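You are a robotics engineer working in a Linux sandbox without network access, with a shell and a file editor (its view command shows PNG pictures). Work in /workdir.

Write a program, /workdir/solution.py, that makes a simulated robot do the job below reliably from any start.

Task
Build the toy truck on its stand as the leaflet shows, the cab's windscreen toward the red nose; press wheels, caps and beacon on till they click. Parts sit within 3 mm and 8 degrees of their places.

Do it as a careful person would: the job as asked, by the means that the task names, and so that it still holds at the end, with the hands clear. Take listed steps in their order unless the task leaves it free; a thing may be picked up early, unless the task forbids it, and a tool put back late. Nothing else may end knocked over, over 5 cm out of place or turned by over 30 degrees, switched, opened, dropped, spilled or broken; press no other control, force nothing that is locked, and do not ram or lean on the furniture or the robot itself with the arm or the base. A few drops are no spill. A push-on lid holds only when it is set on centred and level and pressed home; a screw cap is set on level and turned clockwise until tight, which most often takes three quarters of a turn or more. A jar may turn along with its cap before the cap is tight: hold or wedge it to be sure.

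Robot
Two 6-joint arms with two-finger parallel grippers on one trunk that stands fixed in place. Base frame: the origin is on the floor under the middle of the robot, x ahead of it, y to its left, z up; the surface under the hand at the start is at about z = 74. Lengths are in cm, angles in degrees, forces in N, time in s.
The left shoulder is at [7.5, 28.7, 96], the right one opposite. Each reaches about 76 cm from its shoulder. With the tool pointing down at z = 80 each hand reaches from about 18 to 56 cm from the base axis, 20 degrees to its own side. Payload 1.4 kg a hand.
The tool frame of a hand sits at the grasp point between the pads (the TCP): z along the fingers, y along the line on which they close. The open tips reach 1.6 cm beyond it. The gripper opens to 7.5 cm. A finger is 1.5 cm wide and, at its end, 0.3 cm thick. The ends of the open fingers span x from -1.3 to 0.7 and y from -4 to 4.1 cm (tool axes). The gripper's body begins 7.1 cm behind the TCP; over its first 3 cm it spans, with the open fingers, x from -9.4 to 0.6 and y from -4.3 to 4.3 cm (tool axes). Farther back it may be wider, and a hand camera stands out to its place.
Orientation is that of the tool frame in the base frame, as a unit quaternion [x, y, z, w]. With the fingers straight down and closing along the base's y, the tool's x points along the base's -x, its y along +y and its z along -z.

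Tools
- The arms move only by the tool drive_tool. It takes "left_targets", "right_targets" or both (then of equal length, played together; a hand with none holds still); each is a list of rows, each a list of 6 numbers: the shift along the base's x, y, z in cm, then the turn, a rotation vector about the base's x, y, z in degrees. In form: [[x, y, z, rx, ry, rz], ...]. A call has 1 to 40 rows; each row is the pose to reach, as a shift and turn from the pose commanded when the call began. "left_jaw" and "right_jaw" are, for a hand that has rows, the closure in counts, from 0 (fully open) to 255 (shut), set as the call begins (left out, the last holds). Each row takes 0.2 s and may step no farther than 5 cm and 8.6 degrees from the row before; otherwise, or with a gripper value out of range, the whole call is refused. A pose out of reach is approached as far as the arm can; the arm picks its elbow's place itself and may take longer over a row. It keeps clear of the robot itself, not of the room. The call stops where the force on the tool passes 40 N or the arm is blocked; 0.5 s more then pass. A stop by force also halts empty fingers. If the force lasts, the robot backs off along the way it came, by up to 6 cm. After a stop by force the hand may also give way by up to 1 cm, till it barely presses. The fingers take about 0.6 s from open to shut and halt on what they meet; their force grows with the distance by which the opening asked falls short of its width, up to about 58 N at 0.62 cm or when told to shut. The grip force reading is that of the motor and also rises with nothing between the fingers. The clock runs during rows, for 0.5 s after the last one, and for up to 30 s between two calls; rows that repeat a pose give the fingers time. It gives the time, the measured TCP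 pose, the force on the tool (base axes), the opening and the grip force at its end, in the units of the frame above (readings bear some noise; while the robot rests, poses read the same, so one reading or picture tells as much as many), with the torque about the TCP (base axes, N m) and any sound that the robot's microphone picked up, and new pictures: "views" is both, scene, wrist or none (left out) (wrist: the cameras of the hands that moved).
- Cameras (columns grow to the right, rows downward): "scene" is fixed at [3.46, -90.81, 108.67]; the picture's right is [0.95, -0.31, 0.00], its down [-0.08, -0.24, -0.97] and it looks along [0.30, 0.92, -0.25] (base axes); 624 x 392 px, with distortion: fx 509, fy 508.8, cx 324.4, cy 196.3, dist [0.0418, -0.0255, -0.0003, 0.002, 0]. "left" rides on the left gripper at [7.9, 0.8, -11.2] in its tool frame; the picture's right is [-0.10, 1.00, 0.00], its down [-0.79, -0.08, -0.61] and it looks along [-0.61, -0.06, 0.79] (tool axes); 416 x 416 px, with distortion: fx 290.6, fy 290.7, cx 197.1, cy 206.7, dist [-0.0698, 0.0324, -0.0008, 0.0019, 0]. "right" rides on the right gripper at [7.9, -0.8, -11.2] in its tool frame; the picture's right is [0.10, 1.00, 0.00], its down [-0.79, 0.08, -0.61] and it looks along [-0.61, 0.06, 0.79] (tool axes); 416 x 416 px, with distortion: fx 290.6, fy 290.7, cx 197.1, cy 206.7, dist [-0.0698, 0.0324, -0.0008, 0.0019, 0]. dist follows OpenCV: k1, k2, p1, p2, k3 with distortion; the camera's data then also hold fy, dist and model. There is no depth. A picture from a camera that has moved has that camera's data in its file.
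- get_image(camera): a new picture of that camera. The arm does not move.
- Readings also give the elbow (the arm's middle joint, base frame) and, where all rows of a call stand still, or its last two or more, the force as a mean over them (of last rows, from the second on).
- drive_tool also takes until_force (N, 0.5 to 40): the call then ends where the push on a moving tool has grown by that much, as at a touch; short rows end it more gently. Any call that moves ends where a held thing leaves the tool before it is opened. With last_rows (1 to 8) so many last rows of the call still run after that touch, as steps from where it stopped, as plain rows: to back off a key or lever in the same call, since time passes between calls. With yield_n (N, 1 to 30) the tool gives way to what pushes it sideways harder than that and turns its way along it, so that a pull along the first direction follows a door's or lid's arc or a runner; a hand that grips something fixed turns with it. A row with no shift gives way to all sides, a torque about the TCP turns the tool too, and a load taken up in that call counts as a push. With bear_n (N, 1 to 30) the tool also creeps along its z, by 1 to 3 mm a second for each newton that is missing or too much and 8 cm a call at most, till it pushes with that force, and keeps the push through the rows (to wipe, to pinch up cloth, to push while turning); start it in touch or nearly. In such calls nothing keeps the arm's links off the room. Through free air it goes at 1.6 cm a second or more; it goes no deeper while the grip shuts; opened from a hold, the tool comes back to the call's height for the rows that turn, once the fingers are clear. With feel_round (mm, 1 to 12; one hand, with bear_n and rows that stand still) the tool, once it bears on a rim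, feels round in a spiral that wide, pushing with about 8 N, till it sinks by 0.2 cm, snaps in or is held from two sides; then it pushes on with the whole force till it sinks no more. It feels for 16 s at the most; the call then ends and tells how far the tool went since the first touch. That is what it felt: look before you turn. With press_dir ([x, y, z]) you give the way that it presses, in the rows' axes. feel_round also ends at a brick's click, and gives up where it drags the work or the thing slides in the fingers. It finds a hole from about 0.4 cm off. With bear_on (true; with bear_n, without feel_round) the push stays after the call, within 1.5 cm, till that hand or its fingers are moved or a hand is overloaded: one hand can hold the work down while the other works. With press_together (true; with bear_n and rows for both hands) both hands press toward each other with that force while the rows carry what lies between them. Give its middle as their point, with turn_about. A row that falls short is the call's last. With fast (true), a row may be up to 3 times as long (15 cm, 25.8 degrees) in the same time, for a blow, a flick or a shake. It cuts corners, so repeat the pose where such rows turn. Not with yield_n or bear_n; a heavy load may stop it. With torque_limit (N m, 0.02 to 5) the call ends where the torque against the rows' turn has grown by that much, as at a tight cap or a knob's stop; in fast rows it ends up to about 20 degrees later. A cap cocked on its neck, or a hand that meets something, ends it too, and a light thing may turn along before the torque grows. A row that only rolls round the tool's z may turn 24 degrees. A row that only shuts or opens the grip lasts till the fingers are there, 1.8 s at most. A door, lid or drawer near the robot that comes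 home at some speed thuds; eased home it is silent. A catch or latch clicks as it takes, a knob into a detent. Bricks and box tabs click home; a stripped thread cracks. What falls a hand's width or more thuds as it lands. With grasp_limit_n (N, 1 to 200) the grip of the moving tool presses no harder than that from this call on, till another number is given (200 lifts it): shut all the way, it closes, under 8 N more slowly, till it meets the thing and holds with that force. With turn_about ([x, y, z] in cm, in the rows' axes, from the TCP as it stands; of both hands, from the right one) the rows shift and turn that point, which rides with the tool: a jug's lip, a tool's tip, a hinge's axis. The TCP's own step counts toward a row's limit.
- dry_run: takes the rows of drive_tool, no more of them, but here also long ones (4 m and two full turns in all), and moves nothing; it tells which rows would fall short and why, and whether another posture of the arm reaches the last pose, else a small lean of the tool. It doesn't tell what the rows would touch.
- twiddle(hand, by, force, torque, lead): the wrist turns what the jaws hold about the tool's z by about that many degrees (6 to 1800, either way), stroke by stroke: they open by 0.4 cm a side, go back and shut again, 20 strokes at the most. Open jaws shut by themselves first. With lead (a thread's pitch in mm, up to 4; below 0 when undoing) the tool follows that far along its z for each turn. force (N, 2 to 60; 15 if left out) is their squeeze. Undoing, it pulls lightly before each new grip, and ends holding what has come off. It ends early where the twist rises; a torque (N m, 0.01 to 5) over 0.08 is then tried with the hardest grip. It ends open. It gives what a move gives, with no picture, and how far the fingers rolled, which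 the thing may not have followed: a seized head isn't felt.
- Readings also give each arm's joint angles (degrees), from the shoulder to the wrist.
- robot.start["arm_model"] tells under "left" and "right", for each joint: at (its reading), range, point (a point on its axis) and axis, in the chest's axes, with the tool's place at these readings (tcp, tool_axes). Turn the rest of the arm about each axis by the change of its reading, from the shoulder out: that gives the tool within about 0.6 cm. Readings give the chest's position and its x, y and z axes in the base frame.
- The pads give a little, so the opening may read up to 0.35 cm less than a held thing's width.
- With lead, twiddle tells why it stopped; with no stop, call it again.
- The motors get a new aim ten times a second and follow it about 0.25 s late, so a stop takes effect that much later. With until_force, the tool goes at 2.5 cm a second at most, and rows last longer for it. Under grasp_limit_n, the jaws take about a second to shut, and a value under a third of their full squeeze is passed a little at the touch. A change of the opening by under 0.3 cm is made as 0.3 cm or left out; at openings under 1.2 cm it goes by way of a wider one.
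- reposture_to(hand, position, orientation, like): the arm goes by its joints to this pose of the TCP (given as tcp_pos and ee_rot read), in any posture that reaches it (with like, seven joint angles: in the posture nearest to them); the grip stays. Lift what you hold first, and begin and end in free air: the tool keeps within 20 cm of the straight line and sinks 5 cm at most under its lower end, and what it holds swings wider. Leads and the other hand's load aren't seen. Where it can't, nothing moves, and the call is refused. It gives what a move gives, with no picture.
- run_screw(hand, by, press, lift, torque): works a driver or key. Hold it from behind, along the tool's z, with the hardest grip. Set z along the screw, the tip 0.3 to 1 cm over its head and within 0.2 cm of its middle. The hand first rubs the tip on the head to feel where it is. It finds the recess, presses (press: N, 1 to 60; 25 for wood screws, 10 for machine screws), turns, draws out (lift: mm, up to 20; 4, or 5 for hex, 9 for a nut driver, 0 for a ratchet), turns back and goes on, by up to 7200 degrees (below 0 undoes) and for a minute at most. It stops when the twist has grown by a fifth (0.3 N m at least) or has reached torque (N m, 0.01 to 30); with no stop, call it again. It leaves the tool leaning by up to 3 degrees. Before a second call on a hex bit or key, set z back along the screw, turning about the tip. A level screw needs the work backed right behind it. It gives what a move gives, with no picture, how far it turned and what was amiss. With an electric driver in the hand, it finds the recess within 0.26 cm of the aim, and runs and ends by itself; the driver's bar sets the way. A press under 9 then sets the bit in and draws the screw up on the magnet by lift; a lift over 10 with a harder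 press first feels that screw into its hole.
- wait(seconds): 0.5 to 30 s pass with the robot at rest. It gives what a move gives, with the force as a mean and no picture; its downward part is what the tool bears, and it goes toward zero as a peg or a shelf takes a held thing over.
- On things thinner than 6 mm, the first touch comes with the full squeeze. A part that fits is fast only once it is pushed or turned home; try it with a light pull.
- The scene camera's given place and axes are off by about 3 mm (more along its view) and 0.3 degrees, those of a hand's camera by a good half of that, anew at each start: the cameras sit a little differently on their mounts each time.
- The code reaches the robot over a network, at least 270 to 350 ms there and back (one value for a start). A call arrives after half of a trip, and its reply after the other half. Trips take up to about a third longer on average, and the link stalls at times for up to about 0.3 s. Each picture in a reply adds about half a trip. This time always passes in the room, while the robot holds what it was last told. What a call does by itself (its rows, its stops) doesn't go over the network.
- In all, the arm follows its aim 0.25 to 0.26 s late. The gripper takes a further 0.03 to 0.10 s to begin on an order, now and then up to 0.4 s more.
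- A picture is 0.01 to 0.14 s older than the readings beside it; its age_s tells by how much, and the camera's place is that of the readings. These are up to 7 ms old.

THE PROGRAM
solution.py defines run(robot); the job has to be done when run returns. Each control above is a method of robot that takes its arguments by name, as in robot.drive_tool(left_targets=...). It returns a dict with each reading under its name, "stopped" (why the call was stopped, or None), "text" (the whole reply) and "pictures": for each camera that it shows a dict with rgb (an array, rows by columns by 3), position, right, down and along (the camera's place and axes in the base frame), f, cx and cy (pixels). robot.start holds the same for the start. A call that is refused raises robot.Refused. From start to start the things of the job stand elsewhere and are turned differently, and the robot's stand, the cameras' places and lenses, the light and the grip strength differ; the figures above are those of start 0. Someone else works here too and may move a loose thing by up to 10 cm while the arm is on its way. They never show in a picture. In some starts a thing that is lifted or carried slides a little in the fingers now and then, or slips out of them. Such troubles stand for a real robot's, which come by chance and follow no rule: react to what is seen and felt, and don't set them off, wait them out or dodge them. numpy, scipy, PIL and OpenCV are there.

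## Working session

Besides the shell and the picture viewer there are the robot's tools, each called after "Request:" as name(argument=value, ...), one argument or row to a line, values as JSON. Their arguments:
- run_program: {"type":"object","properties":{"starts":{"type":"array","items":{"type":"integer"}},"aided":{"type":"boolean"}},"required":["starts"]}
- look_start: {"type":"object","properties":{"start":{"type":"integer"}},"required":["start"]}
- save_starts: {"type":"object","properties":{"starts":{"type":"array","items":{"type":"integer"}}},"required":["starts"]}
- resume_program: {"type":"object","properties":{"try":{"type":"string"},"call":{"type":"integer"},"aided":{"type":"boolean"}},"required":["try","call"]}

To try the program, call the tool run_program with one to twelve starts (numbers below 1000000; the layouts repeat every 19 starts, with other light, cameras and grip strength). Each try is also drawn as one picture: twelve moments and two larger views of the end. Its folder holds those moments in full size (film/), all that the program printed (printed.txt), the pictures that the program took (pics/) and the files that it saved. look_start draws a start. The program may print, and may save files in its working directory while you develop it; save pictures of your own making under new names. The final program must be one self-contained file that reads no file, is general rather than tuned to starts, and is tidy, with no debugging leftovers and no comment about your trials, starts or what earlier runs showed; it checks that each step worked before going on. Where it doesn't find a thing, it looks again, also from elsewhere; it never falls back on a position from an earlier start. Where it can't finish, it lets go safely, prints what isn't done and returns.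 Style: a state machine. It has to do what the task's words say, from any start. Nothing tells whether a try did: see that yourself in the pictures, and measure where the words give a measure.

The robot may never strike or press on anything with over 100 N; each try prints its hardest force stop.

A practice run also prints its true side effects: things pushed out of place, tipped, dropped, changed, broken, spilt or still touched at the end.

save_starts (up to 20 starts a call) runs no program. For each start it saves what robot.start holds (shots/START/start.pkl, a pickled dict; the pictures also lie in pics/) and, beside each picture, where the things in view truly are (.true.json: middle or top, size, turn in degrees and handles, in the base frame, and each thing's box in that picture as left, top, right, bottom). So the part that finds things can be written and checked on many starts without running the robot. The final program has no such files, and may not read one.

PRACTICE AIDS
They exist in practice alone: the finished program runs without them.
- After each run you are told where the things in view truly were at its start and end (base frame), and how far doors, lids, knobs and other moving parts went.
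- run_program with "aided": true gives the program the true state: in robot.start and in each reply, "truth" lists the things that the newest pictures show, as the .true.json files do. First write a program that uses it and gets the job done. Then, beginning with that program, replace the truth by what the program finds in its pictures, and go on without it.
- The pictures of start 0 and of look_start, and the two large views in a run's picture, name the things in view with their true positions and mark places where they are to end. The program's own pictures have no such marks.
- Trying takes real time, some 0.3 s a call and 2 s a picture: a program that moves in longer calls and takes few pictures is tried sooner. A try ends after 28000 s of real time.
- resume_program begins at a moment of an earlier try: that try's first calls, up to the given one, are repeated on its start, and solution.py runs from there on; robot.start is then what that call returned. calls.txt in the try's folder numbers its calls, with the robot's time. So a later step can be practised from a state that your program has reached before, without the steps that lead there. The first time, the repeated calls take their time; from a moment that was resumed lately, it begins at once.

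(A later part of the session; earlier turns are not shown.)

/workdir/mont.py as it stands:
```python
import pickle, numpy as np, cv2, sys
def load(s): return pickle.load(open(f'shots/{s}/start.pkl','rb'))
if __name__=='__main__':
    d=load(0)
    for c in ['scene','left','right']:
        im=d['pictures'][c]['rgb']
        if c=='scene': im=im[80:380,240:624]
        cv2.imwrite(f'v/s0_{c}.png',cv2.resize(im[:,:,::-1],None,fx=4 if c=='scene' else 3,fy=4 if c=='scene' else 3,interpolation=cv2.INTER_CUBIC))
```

View /workdir/v/s0_scene.png

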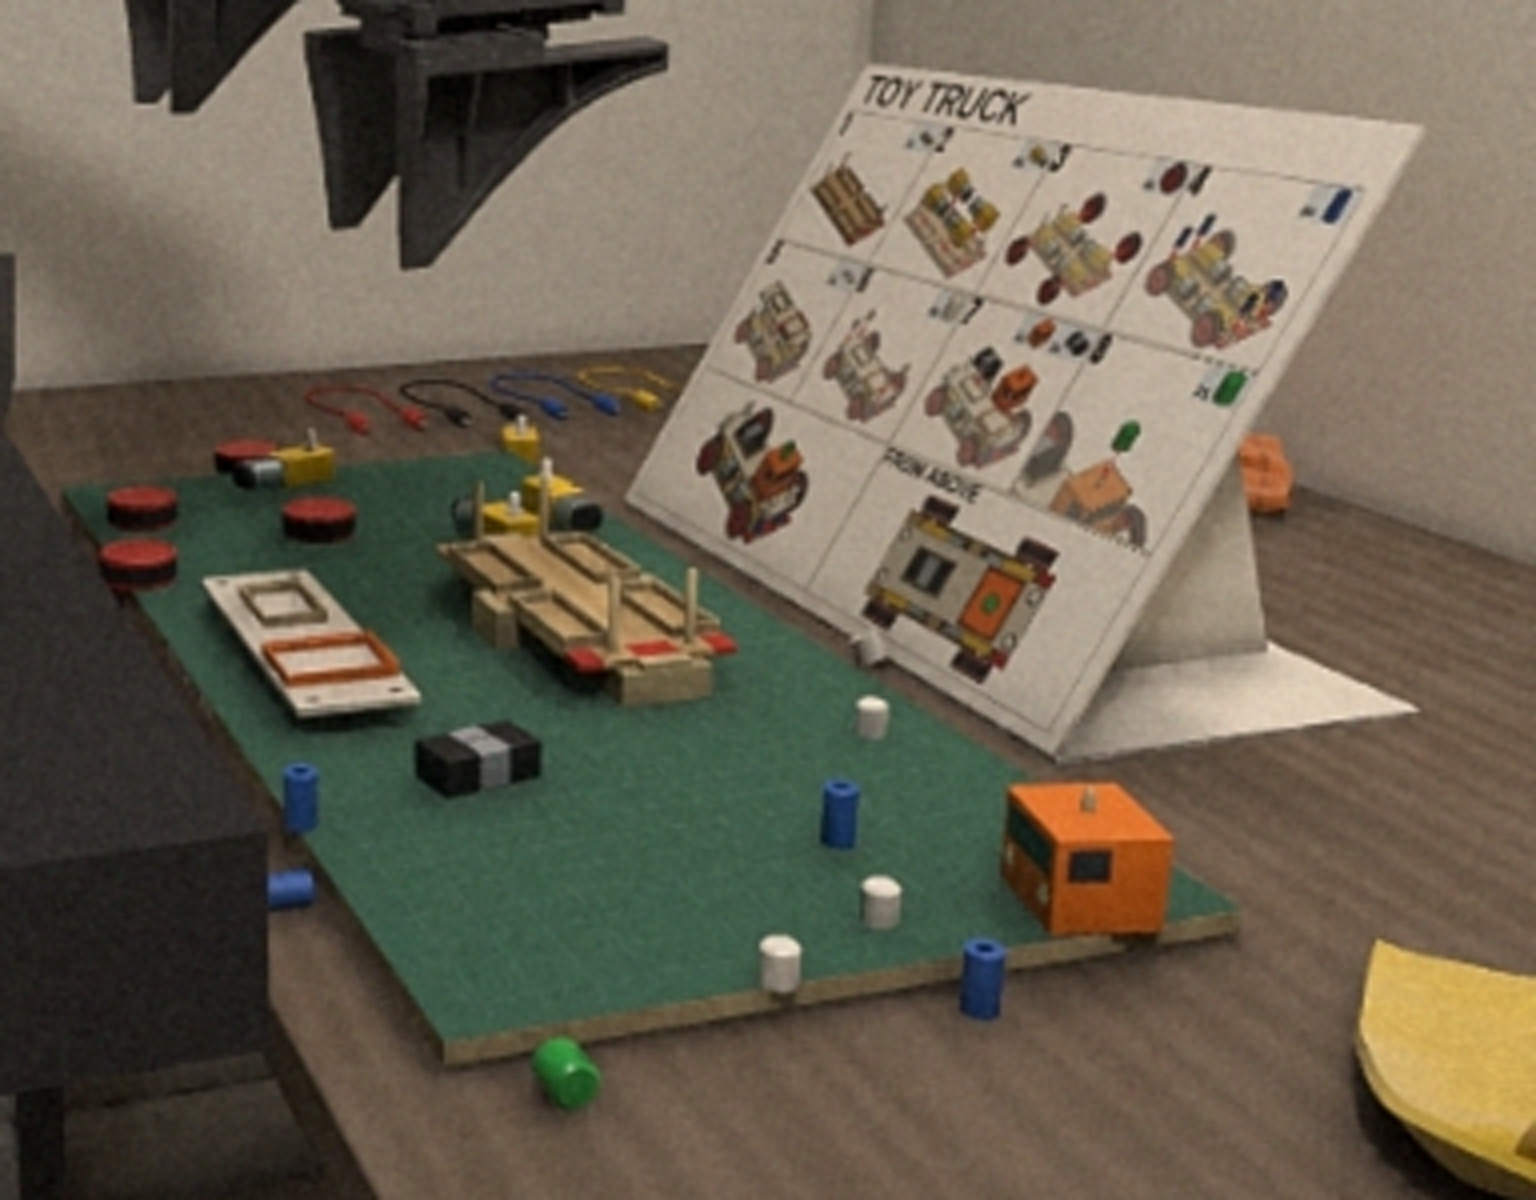

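View /workdir/v/s0_right.png

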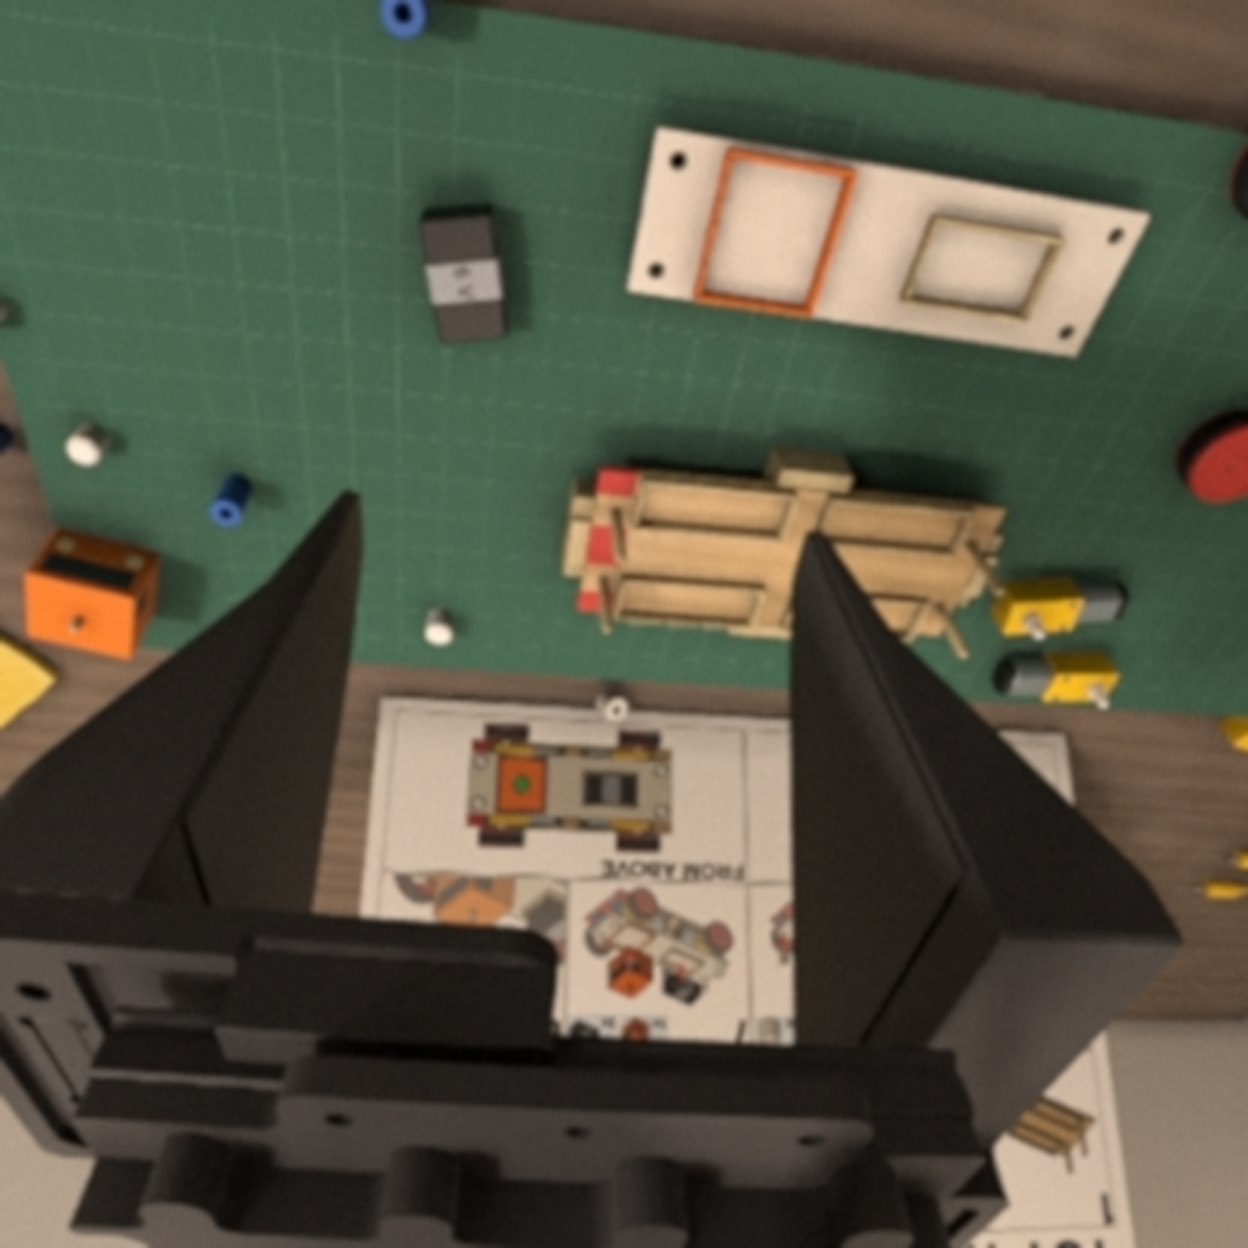

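View /workdir/v/s0_left.png

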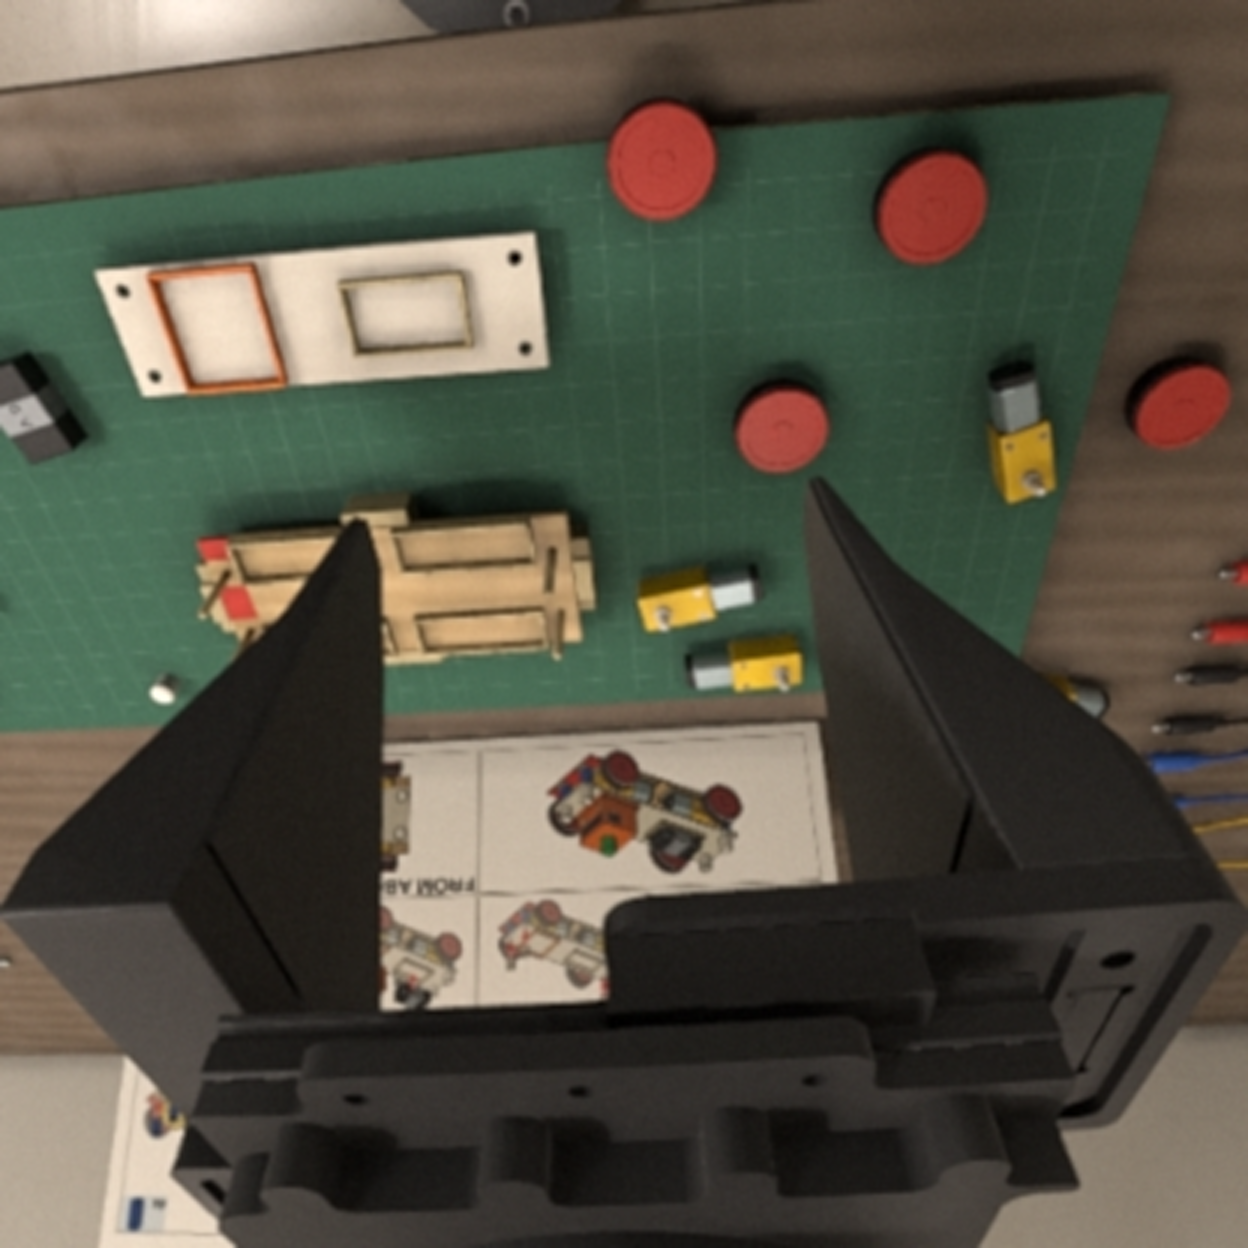

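```bash
cd /workdir; cat > m2.py <<'E'
from mont import *
import json
for g in range(0,19,6):
    ims=[]
    for s in range(g,g+6):
        if s<19:
            im=load(s)['pictures']['scene']['rgb'][:,:,::-1].copy()
            cv2.putText(im,str(s),(10,30),0,1,(0,255,255),2)
        else: im=np.zeros_like(ims[0])
        ims.append(im)
    cv2.imwrite(f'v/m{g}.png',np.vstack([np.hstack(ims[0:2]),np.hstack(ims[2:4]),np.hstack(ims[4:6])]))
for s in range(19):
    print('---',s, load(s)['pictures']['scene']['position'], load(s)['left_tcp_pos'], load(s)['right_tcp_pos'], load(s)['chest position'])
    T={}
    for c in ['scene','left','right']:
        for t in json.load(open(f'shots/{s}/pics/000_{c}.true.json'))['things']:
            T[(t['name'],tuple(t['centre']))]=t
    print('; '.join(f"{t['name'].split()[-1]} {t['centre']} y{t['yaw']:.0f}"+(f" TILT{t['tilt']}" if t['tilt'] else '') for t in T.values()))
E
python3 m2.py
```

```text
--- 0 [  3.46 -90.81 108.67] [25.96, 8.84, 101.71] [28.81, -16.68, 98.19] [-0.01, -0.03, 95.99]
motor [36.8, 27.0, 76.7] y-163; motor [45.0, 12.2, 76.7] y100; motor [55.2, 33.3, 75.6] y73; motor [50.2, 14.5, 76.7] y-85; spacer [21.6, -25.3, 74.6] y93 TILT90; spacer [23.7, -21.1, 76.2] y123; spacer [41.7, -39.2, 75.1] y164; spacer [42.7, -28.6, 76.2] y-95; deck [29.0, -3.5, 76.6] y-91; cab [48.2, -35.5, 77.3] y166; pack [31.9, -18.9, 75.9] y12; wheel [26.7, 21.5, 75.9] y-105; wheel [24.2, 11.0, 75.9] y102; wheel [36.5, 34.7, 74.8] y-60; wheel [35.8, 16.0, 75.9] y-90; cap [55.7, -9.7, 74.9] y34 TILT149
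--- 1 [ -11.15 -112.65  154.65] [27.41, 1.66, 98.19] [32.46, -22.48, 100.84] [-0.0, -0.0, 96.01]
motor [60.1, 17.6, 75.6] y81; motor [32.1, 23.6, 75.1] y180 TILT90; motor [50.2, 22.8, 75.6] y157; motor [46.7, 2.0, 76.7] y19; spacer [34.4, -29.2, 76.2] y-18; spacer [27.2, -14.7, 74.6] y-96 TILT90; spacer [36.4, -49.8, 75.1] y-151; spacer [44.4, -49.8, 75.1] y-138; deck [34.0, -13.5, 76.6] y-91; cab [28.8, -31.9, 77.3] y14; pack [54.8, -30.8, 75.9] y-90; wheel [30.5, 15.8, 75.9] y-144; wheel [29.2, 8.0, 75.9] y-18; wheel [40.0, 18.4, 75.9] y14; wheel [39.3, 7.9, 75.9] y-15; cap [54.1, -35.5, 75.8] y173
--- 2 [ -14.16 -104.1   162.57] [27.12, 4.07, 98.19] [33.81, -20.47, 98.17] [0.01, 0.01, 96.01]
motor [40.5, 22.4, 76.7] y-156; motor [38.9, 9.5, 76.7] y-94; motor [49.5, 22.6, 76.4] y-17 TILT20; motor [45.5, 7.1, 76.7] y49; spacer [24.8, -29.3, 76.2] y28; spacer [20.4, -34.1, 76.2] y-113; spacer [39.2, -42.3, 76.2] y-151; deck [24.0, -8.5, 76.6] y-91; cab [32.6, -28.9, 77.3] y-172; pack [44.0, -32.0, 75.9] y-84; wheel [23.9, 28.3, 74.8] y-140; wheel [22.3, 6.4, 75.9] y-166; wheel [34.0, 28.9, 74.8] y-85; wheel [30.8, 11.0, 75.9] y-90; cap [21.9, -21.7, 75.8] y-155; cap [39.1, -25.8, 75.8] y131
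--- 3 [  4.66 -79.92 118.76] [29.87, 14.94, 98.17] [25.58, -9.47, 100.73] [0.01, -0.0, 96.0]
motor [46.8, 33.3, 76.7] y156; motor [45.2, 17.8, 76.7] y-173; motor [41.0, 39.1, 75.6] y28; motor [29.1, 20.9, 76.7] y-98; spacer [44.9, -23.4, 76.2] y-4; spacer [43.7, -19.7, 76.2] y-149; spacer [33.0, -34.2, 75.1] y130; spacer [25.7, -29.5, 76.2] y-63; deck [24.0, 1.5, 76.6] y-91; cab [33.0, -19.7, 77.3] y115; pack [47.9, -11.1, 75.9] y-66; wheel [24.2, 38.6, 74.8] y0; wheel [22.4, 16.2, 75.9] y75; wheel [31.1, 34.4, 75.9] y-70; wheel [21.1, 31.4, 75.9] y-26; cap [36.0, -14.0, 75.8] y86
--- 4 [  7.65 -95.15 108.07] [29.94, 14.67, 102.0] [29.92, -14.77, 98.16] [0.0, -0.0, 96.0]
motor [38.0, 28.0, 75.6] y-156; motor [45.2, 6.1, 76.7] y92; motor [49.1, 19.9, 76.7] y117; motor [50.3, 9.3, 76.7] y-118; spacer [24.4, -23.9, 76.2] y-177; spacer [47.7, -40.2, 76.2] y-101; spacer [27.3, -44.4, 75.1] y-34; spacer [27.7, -34.8, 76.2] y-86; deck [29.0, -8.5, 76.6] y-91; cab [49.6, -24.8, 77.3] y150; pack [49.0, -32.0, 75.9] y-84; wheel [28.0, 20.0, 75.9] y-90; wheel [24.5, 28.0, 74.8] y38; wheel [34.4, 19.3, 75.9] y-57; wheel [38.0, 10.0, 75.9] y28; cap [22.2, -31.3, 74.6] y-90 TILT90
--- 5 [ 25.12 -83.29 111.86] [31.46, 24.05, 98.15] [26.22, -8.04, 100.49] [-0.02, -0.01, 96.0]
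motor [49.8, 39.8, 75.6] y-157; motor [46.6, 16.1, 76.7] y-176; motor [40.2, 32.9, 76.7] y-107; motor [60.3, 19.3, 76.7] y64; spacer [38.0, 13.9, 76.2] y-69; spacer [35.6, -11.5, 76.2] y48; spacer [34.2, -29.1, 76.2] y-142; spacer [38.8, -32.3, 76.2] y31; deck [39.0, 1.5, 76.6] y-91; cab [51.7, -18.6, 77.3] y-174; pack [44.9, -19.2, 75.9] y36; wheel [33.0, 32.8, 75.7] y123 TILT31; wheel [35.1, 23.4, 75.9] y-72; wheel [49.6, 30.2, 75.9] y-7; wheel [45.8, 21.0, 75.9] y-90; cap [35.4, -19.6, 75.8] y-67
--- 6 [ 21.42 -90.64 107.06] [33.89, 20.57, 98.19] [28.57, -42.22, 97.86] [0.02, 0.02, 96.0]
motor [63.1, 34.0, 76.7] y-5; motor [57.8, 27.6, 76.7] y163; motor [60.5, 42.6, 76.2] y88 TILT15; motor [37.5, 25.9, 76.7] y143; spacer [56.0, -11.4, 76.2] y-157; spacer [34.7, -12.5, 76.2] y102; spacer [47.6, -27.3, 76.2] y14; spacer [40.2, -26.5, 76.2] y-155; deck [39.0, 6.5, 76.6] y-91; cab [48.8, -12.2, 77.3] y-178; pack [59.0, -17.0, 75.9] y-84; wheel [37.3, 36.5, 75.9] y12; wheel [38.4, 42.6, 74.8] y174; wheel [47.3, 39.8, 75.9] y-134; wheel [45.8, 26.0, 75.9] y-90; cap [31.4, -15.5, 74.7] y-73 TILT180
--- 7 [  1.16   0.15 148.15] [30.8, 13.26, 98.16] [31.39, -11.7, 98.17] [-0.01, 0.0, 96.0]
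motor [44.8, 28.2, 76.7] y-83; motor [37.5, 16.3, 76.7] y-147; motor [26.3, 38.8, 75.6] y91; motor [45.2, 19.5, 76.7] y-85; spacer [30.9, -15.2, 76.2] y141; spacer [32.1, -33.2, 75.1] y-65; spacer [20.8, -33.9, 75.1] y102; deck [24.0, 1.5, 76.6] y-91; cab [36.5, -16.5, 77.3] y-174; pack [44.9, -16.2, 75.9] y-89; wheel [18.7, 35.2, 75.9] y147; wheel [20.8, 18.3, 75.9] y-107; wheel [38.3, 38.8, 74.8] y-149; wheel [38.6, 27.0, 75.9] y-28; cap [33.5, -21.5, 75.8] y-132; cap [40.6, -16.3, 75.8] y179
--- 8 [  -7.71 -123.49  116.3 ] [29.33, 15.8, 102.86] [25.91, -46.19, 97.98] [-0.01, 0.01, 95.99]
motor [50.2, 34.7, 75.6] y13; motor [29.7, 15.4, 76.7] y148; motor [40.5, 26.0, 76.7] y78; motor [55.2, 14.5, 76.7] y-85; spacer [54.0, -35.5, 76.2] y113; spacer [32.4, -19.8, 76.2] y-67; spacer [38.2, -40.1, 75.1] y164; spacer [47.3, -26.8, 76.2] y53; deck [34.0, -3.5, 76.6] y-91; cab [53.5, -20.1, 77.3] y89; pack [42.5, -22.8, 75.9] y-104; wheel [33.7, 31.3, 75.6] y-45 TILT25; wheel [30.0, 22.2, 75.9] y-78; wheel [60.7, 30.7, 74.8] y-169; wheel [42.9, 15.7, 75.9] y4; cap [36.3, -23.4, 75.8] y31
--- 9 [ 22.89  27.94 182.54] [32.98, 21.7, 100.27] [29.77, -40.46, 98.21] [-0.01, -0.01, 95.99]
motor [61.8, 45.1, 75.6] y111; motor [58.8, 24.5, 76.7] y-94; motor [50.0, 43.5, 76.0] y135 TILT27; motor [66.1, 28.2, 76.7] y9; spacer [58.8, -10.3, 76.2] y51; spacer [49.8, -12.3, 76.2] y60; spacer [52.0, -33.0, 75.1] y11; spacer [51.3, -27.1, 76.2] y30; deck [44.0, 6.5, 76.6] y-91; cab [64.6, -21.4, 77.3] y-67; pack [64.1, -11.1, 75.9] y157; wheel [51.3, 27.2, 75.9] y180; wheel [42.5, 27.7, 75.9] y38; wheel [50.8, 35.0, 75.9] y-90; wheel [57.6, 32.8, 75.9] y112; cap [54.1, -12.3, 75.8] y120
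--- 10 [ 19.52 -90.54 120.07] [27.04, 4.57, 98.15] [29.69, -15.33, 98.15] [0.01, 0.01, 96.01]
motor [56.1, 21.7, 75.1] y-100 TILT90; motor [31.8, 5.2, 76.7] y-170; motor [44.6, 18.9, 76.7] y-6; motor [50.2, 9.5, 76.7] y-85; spacer [28.0, -27.9, 76.2] y56; spacer [22.1, -20.1, 74.6] y78 TILT90; spacer [44.5, -32.1, 76.2] y-23; spacer [28.1, -35.7, 76.2] y77; deck [29.0, -8.5, 76.6] y-91; cab [49.5, -31.1, 77.3] y110; pack [47.5, -37.5, 75.9] y164; wheel [23.0, 21.5, 75.8] y-34 TILT30; wheel [28.0, 11.0, 75.9] y-90; wheel [46.6, 28.5, 74.8] y69; wheel [35.7, 18.1, 75.9] y124; cap [55.1, -14.9, 74.6] y83 TILT90
--- 11 [  8.38  -6.39 179.98] [31.35, 30.17, 98.13] [30.22, -38.88, 98.11] [0.01, -0.01, 95.99]
motor [49.5, 43.7, 76.1] y-82 TILT9; motor [53.8, 24.5, 76.7] y-94; motor [45.9, 35.0, 76.7] y-75; motor [60.2, 24.5, 76.7] y-85; spacer [34.7, -6.0, 76.2] y-18; spacer [38.2, -8.8, 76.2] y-73; spacer [40.5, -19.4, 76.2] y-84; spacer [47.1, -21.7, 76.2] y-18; deck [39.0, 6.5, 76.6] y-91; cab [57.7, -23.7, 77.3] y22; pack [44.4, -12.6, 75.9] y-29; wheel [35.2, 40.4, 75.9] y92; wheel [32.8, 27.5, 75.7] y18 TILT28; wheel [52.2, 35.3, 75.9] y-116; wheel [47.3, 21.3, 75.9] y-40; cap [58.1, -11.7, 75.8] y-141
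--- 12 [ 17.98 -91.23 115.14] [30.24, 14.34, 98.17] [27.29, -44.29, 97.95] [-0.01, 0.01, 96.0]
motor [60.3, 25.2, 75.6] y100; motor [31.7, 31.7, 75.6] y-3; motor [50.0, 24.1, 76.7] y-164; motor [55.8, 13.2, 76.7] y40; spacer [30.3, 8.2, 76.2] y134; spacer [54.8, -33.3, 76.2] y133; spacer [29.4, -42.4, 75.1] y133; spacer [41.5, -38.3, 75.1] y106; deck [34.0, -3.5, 76.6] y-91; cab [50.3, -25.8, 77.3] y158; pack [54.7, -19.0, 75.9] y132; wheel [32.9, 23.2, 75.9] y-52; wheel [29.2, 14.7, 75.9] y-31; wheel [49.9, 33.3, 74.8] y168; wheel [40.7, 13.1, 75.9] y-179; cap [41.1, -19.1, 75.8] y28
--- 13 [  0.42  -6.63 179.87] [26.81, 29.09, 98.13] [31.2, -35.82, 97.92] [-0.03, 0.0, 96.02]
motor [60.7, 34.1, 75.6] y-88; motor [50.9, 22.5, 76.7] y158; motor [62.7, 40.5, 75.1] y56 TILT90; motor [32.0, 25.7, 76.7] y-154; spacer [32.0, 19.2, 76.2] y-157; spacer [27.8, -10.2, 75.1] y139; spacer [31.1, -32.0, 75.1] y-126; spacer [43.9, -25.8, 76.2] y-146; deck [34.0, 6.5, 76.6] y-91; cab [42.6, -13.8, 77.3] y-98; pack [53.7, -10.5, 75.9] y-105; wheel [31.3, 40.9, 75.8] y-76 TILT32; wheel [34.3, 33.8, 75.9] y77; wheel [44.0, 37.8, 75.9] y-60; wheel [41.5, 29.5, 75.9] y8; cap [27.2, -7.4, 74.6] y-87 TILT90
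--- 14 [ -1.77 -78.09 142.03] [26.51, 6.32, 98.17] [31.61, -23.69, 98.16] [0.01, -0.02, 96.01]
motor [46.0, 26.6, 76.4] y94 TILT20; motor [47.2, 13.0, 76.7] y-117; motor [54.3, 27.7, 76.2] y107 TILT15; motor [55.8, 15.6, 76.7] y-78; spacer [27.5, -33.6, 75.1] y2; spacer [53.0, -38.9, 76.2] y124; spacer [41.1, -44.3, 75.1] y-42; spacer [37.9, -43.2, 75.1] y63; deck [34.0, -8.5, 76.6] y-91; cab [40.9, -24.8, 77.3] y-83; pack [54.0, -32.0, 75.9] y-84; wheel [29.6, 21.1, 75.9] y41; wheel [30.7, 10.0, 75.9] y20; wheel [36.6, 27.4, 75.4] y110 TILT17; wheel [40.7, 15.5, 75.9] y-17; cap [33.3, 3.4, 75.8] y110
--- 15 [  2.32 -77.93 145.48] [25.0, 11.25, 103.01] [30.53, -13.52, 98.19] [-0.01, -0.0, 96.0]
motor [41.4, 22.5, 76.7] y-177; motor [48.4, 5.9, 76.7] y76; motor [61.1, 25.7, 75.6] y154; motor [55.6, 6.9, 76.7] y159; spacer [25.8, -12.1, 74.6] y91 TILT90; spacer [35.3, -28.7, 76.2] y-116; spacer [41.0, -39.2, 76.2] y173; spacer [32.7, -48.4, 75.1] y-128; deck [34.0, -8.5, 76.6] y-91; cab [46.5, -26.5, 77.3] y-174; pack [52.7, -29.2, 75.9] y-159; wheel [33.4, 29.2, 74.8] y-118; wheel [32.7, 19.6, 75.9] y-124; wheel [60.9, 18.8, 74.8] y-114; wheel [42.8, 17.1, 75.9] y-76; cap [40.3, -26.0, 75.8] y-173
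--- 16 [ 14.52 -50.48 168.84] [28.9, 16.67, 98.14] [27.04, -44.69, 101.76] [0.01, -0.01, 96.02]
motor [49.5, 30.0, 76.7] y-75; motor [53.9, 19.5, 76.7] y-94; motor [60.1, 29.3, 76.7] y-1; motor [60.1, 16.0, 76.7] y52; spacer [32.8, -5.5, 75.1] y106; spacer [32.7, -21.2, 75.1] y-83; spacer [43.2, -24.5, 76.2] y-128; spacer [51.3, -35.2, 75.1] y-174; deck [39.0, 1.5, 76.6] y-91; cab [50.2, -14.3, 77.3] y-96; pack [58.8, -20.5, 75.9] y-130; wheel [37.9, 38.1, 74.8] y41; wheel [40.3, 20.8, 75.9] y0; wheel [53.4, 37.8, 74.8] y-53; wheel [47.8, 18.4, 75.9] y-112; cap [41.1, -19.1, 75.8] y-48
--- 17 [ 18.52 -89.88 111.43] [30.57, 13.47, 98.18] [31.87, -10.22, 98.18] [0.0, -0.01, 95.99]
motor [49.1, 33.8, 75.6] y25; motor [37.2, 22.8, 76.7] y-162; motor [63.0, 27.0, 76.7] y-178; motor [60.2, 14.5, 76.7] y-85; spacer [33.6, -24.6, 76.2] y-109; spacer [42.0, -24.9, 76.2] y-23; spacer [40.9, -32.4, 76.2] y-72; spacer [53.3, -31.2, 76.2] y-179; deck [39.0, -3.5, 76.6] y-91; cab [57.1, -24.6, 77.3] y-33; pack [46.2, -23.7, 75.9] y-92; wheel [34.7, 28.9, 75.9] y-107; wheel [39.1, 13.6, 75.9] y-37; wheel [48.4, 26.2, 75.9] y-118; wheel [46.8, 11.3, 75.9] y35; cap [38.7, -26.2, 75.8] y-52
--- 18 [ -9.76 -87.33 108.92] [26.57, 6.08, 100.58] [33.27, -21.16, 98.2] [0.01, -0.0, 96.0]
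motor [33.7, 29.5, 75.6] y28; motor [43.9, 9.5, 76.7] y-94; motor [56.6, 19.0, 75.6] y-54; motor [50.2, 9.5, 76.7] y-85; spacer [53.4, -18.4, 76.2] y-18; spacer [41.4, -31.8, 76.2] y21; spacer [23.9, -44.8, 75.1] y-9; deck [29.0, -8.5, 76.6] y-91; cab [39.5, -24.1, 77.3] y65; pack [28.4, -27.0, 75.9] y-68; wheel [27.8, 21.9, 75.9] y98; wheel [38.4, 7.1, 75.9] y173; wheel [49.1, 29.6, 74.8] y177; wheel [37.9, 16.8, 75.9] y127; cap [48.4, -27.5, 75.8] y3; cap [41.9, -43.6, 74.7] y-160
```

View /workdir/v/m0.png

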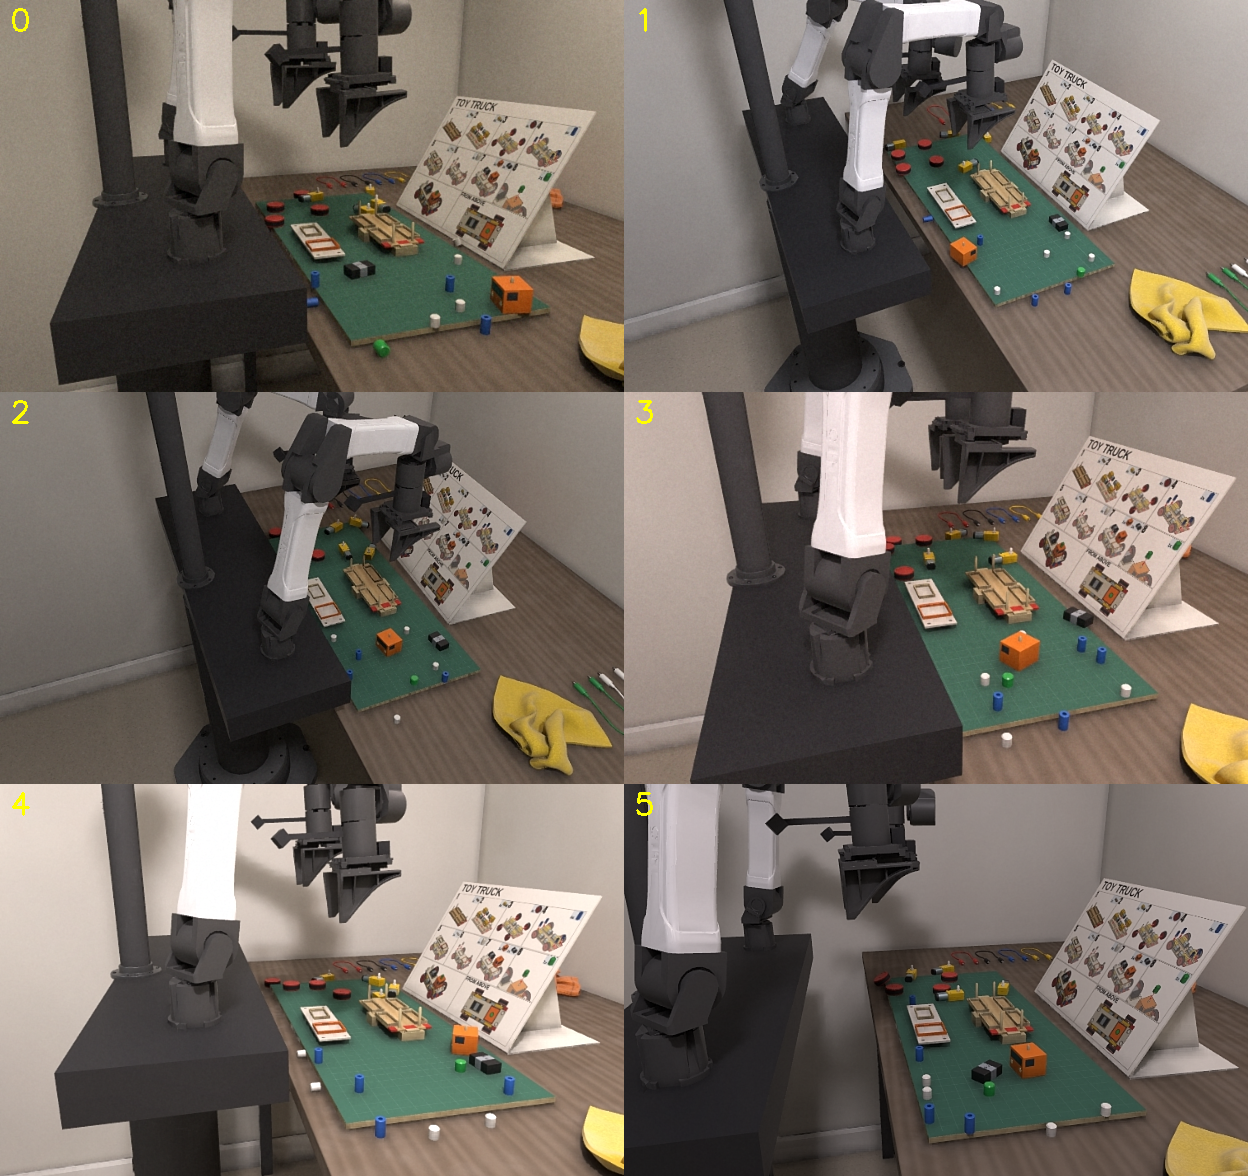

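View /workdir/v/m6.png

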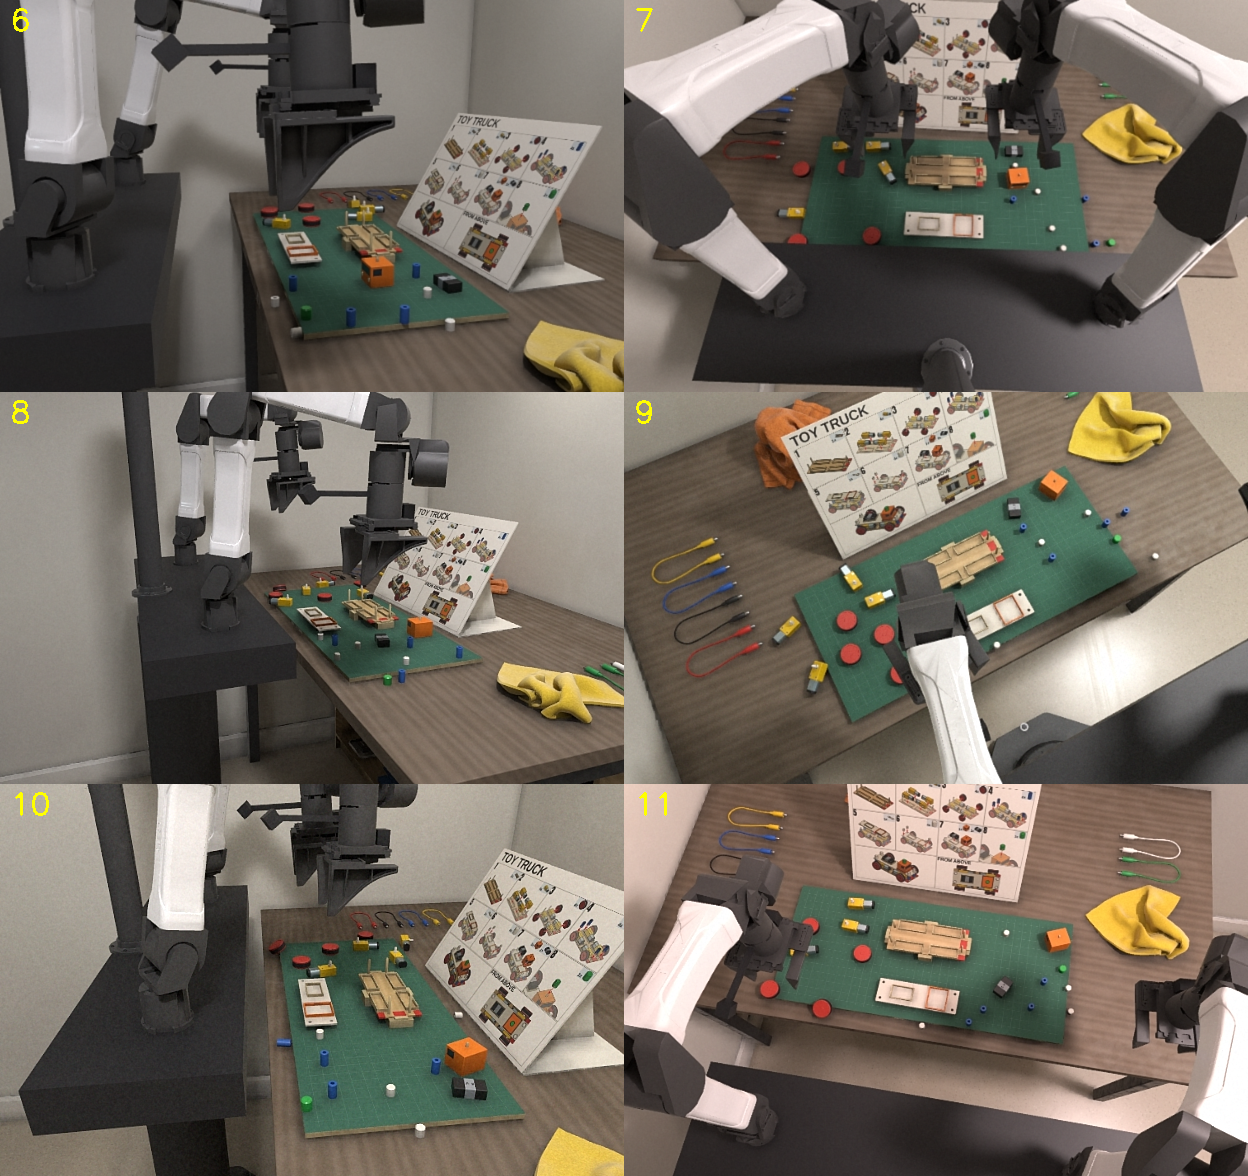

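View /workdir/v/m12.png

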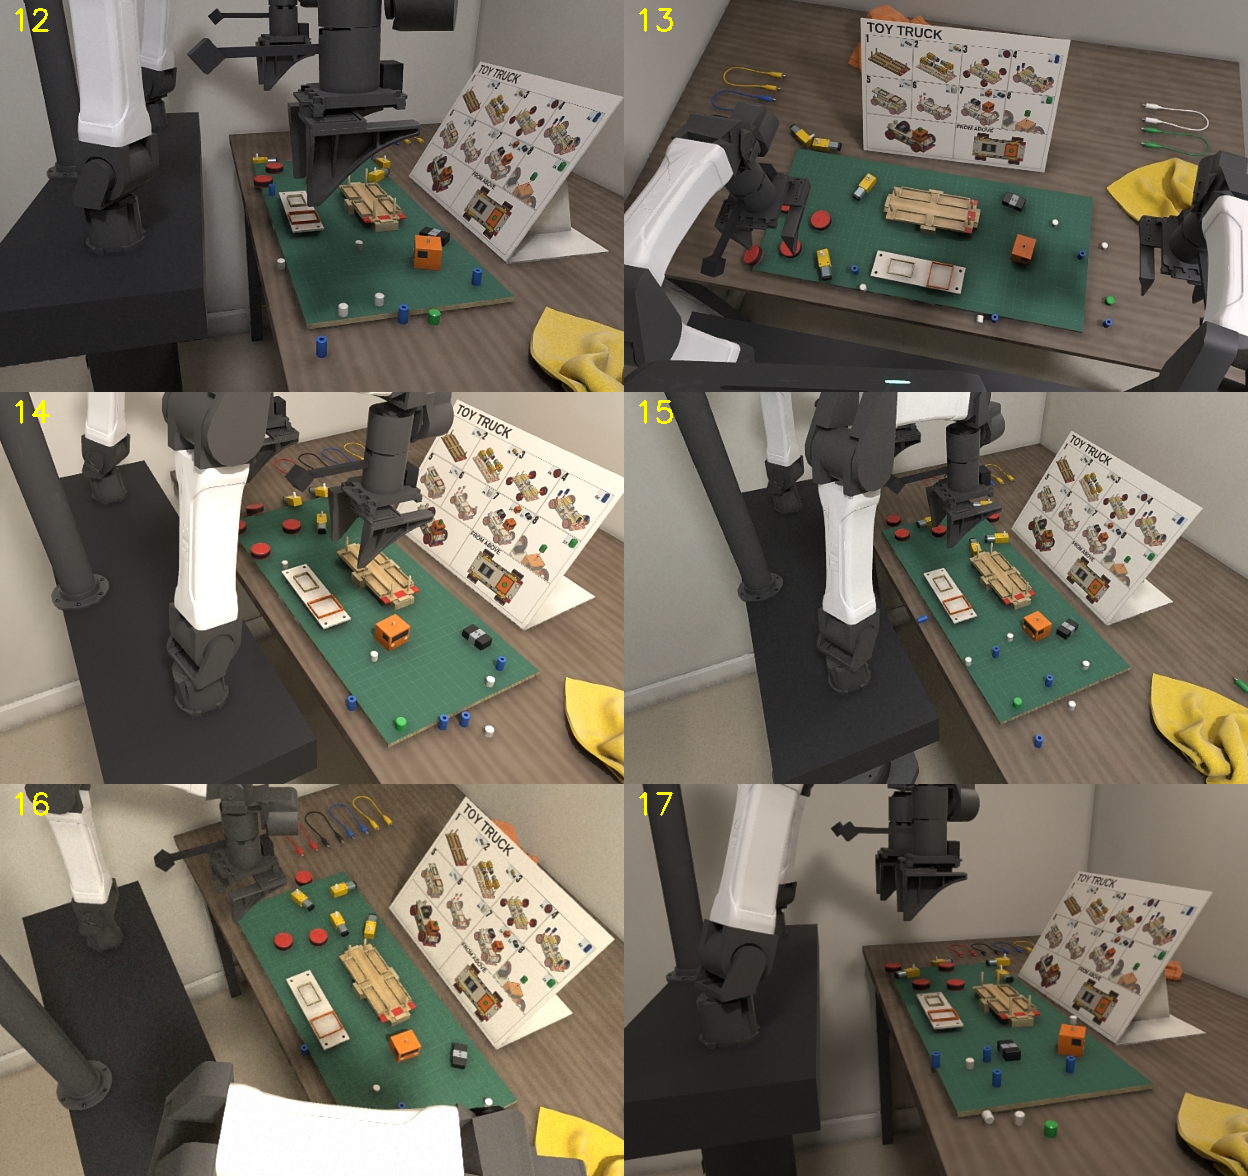

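Request:
look_start(
  start=7,
)

```text
clock: 0.0
left_tcp_pos: [30.8, 13.26, 98.16]
left_ee_rot: [-0.003, 1.0, 0.002, 0.002]
left_ft_force: [0.5, 0.3, -0.5]
left_ft_torque: [0.01, 0.01, -0.03]
left_grip_width: 7.5
left_finger_force: 0.1
left_joint angles: [30.0, 13.9, 0.0, 88.5, 77.5, 90.3, 30.3]
left_elbow: [13.22, 25.78, 121.61]
right_tcp_pos: [31.39, -11.7, 98.17]
right_ee_rot: [-0.003, 1.0, -0.001, 0.003]
right_ft_force: [-0.4, 0.5, -0.6]
right_ft_torque: [0.05, -0.01, -0.02]
right_grip_width: 7.5
right_finger_force: 0.1
right_joint angles: [31.7, 16.9, 0.0, 84.7, 78.2, 90.2, 31.5]
right_elbow: [14.19, -24.9, 121.29]
chest position: [-0.01, 0.0, 96.0]
chest axes: [[1.0, 0.0004, 0.0], [-0.0004, 1.0, 0.0], [0.0, 0.0, 1.0]]
head pan, tilt: [1.5, 67.4]
pictures: runs/002_start7/pics/000_scene.png, runs/002_start7/pics/000_right.png, runs/002_start7/pics/000_left.png
```

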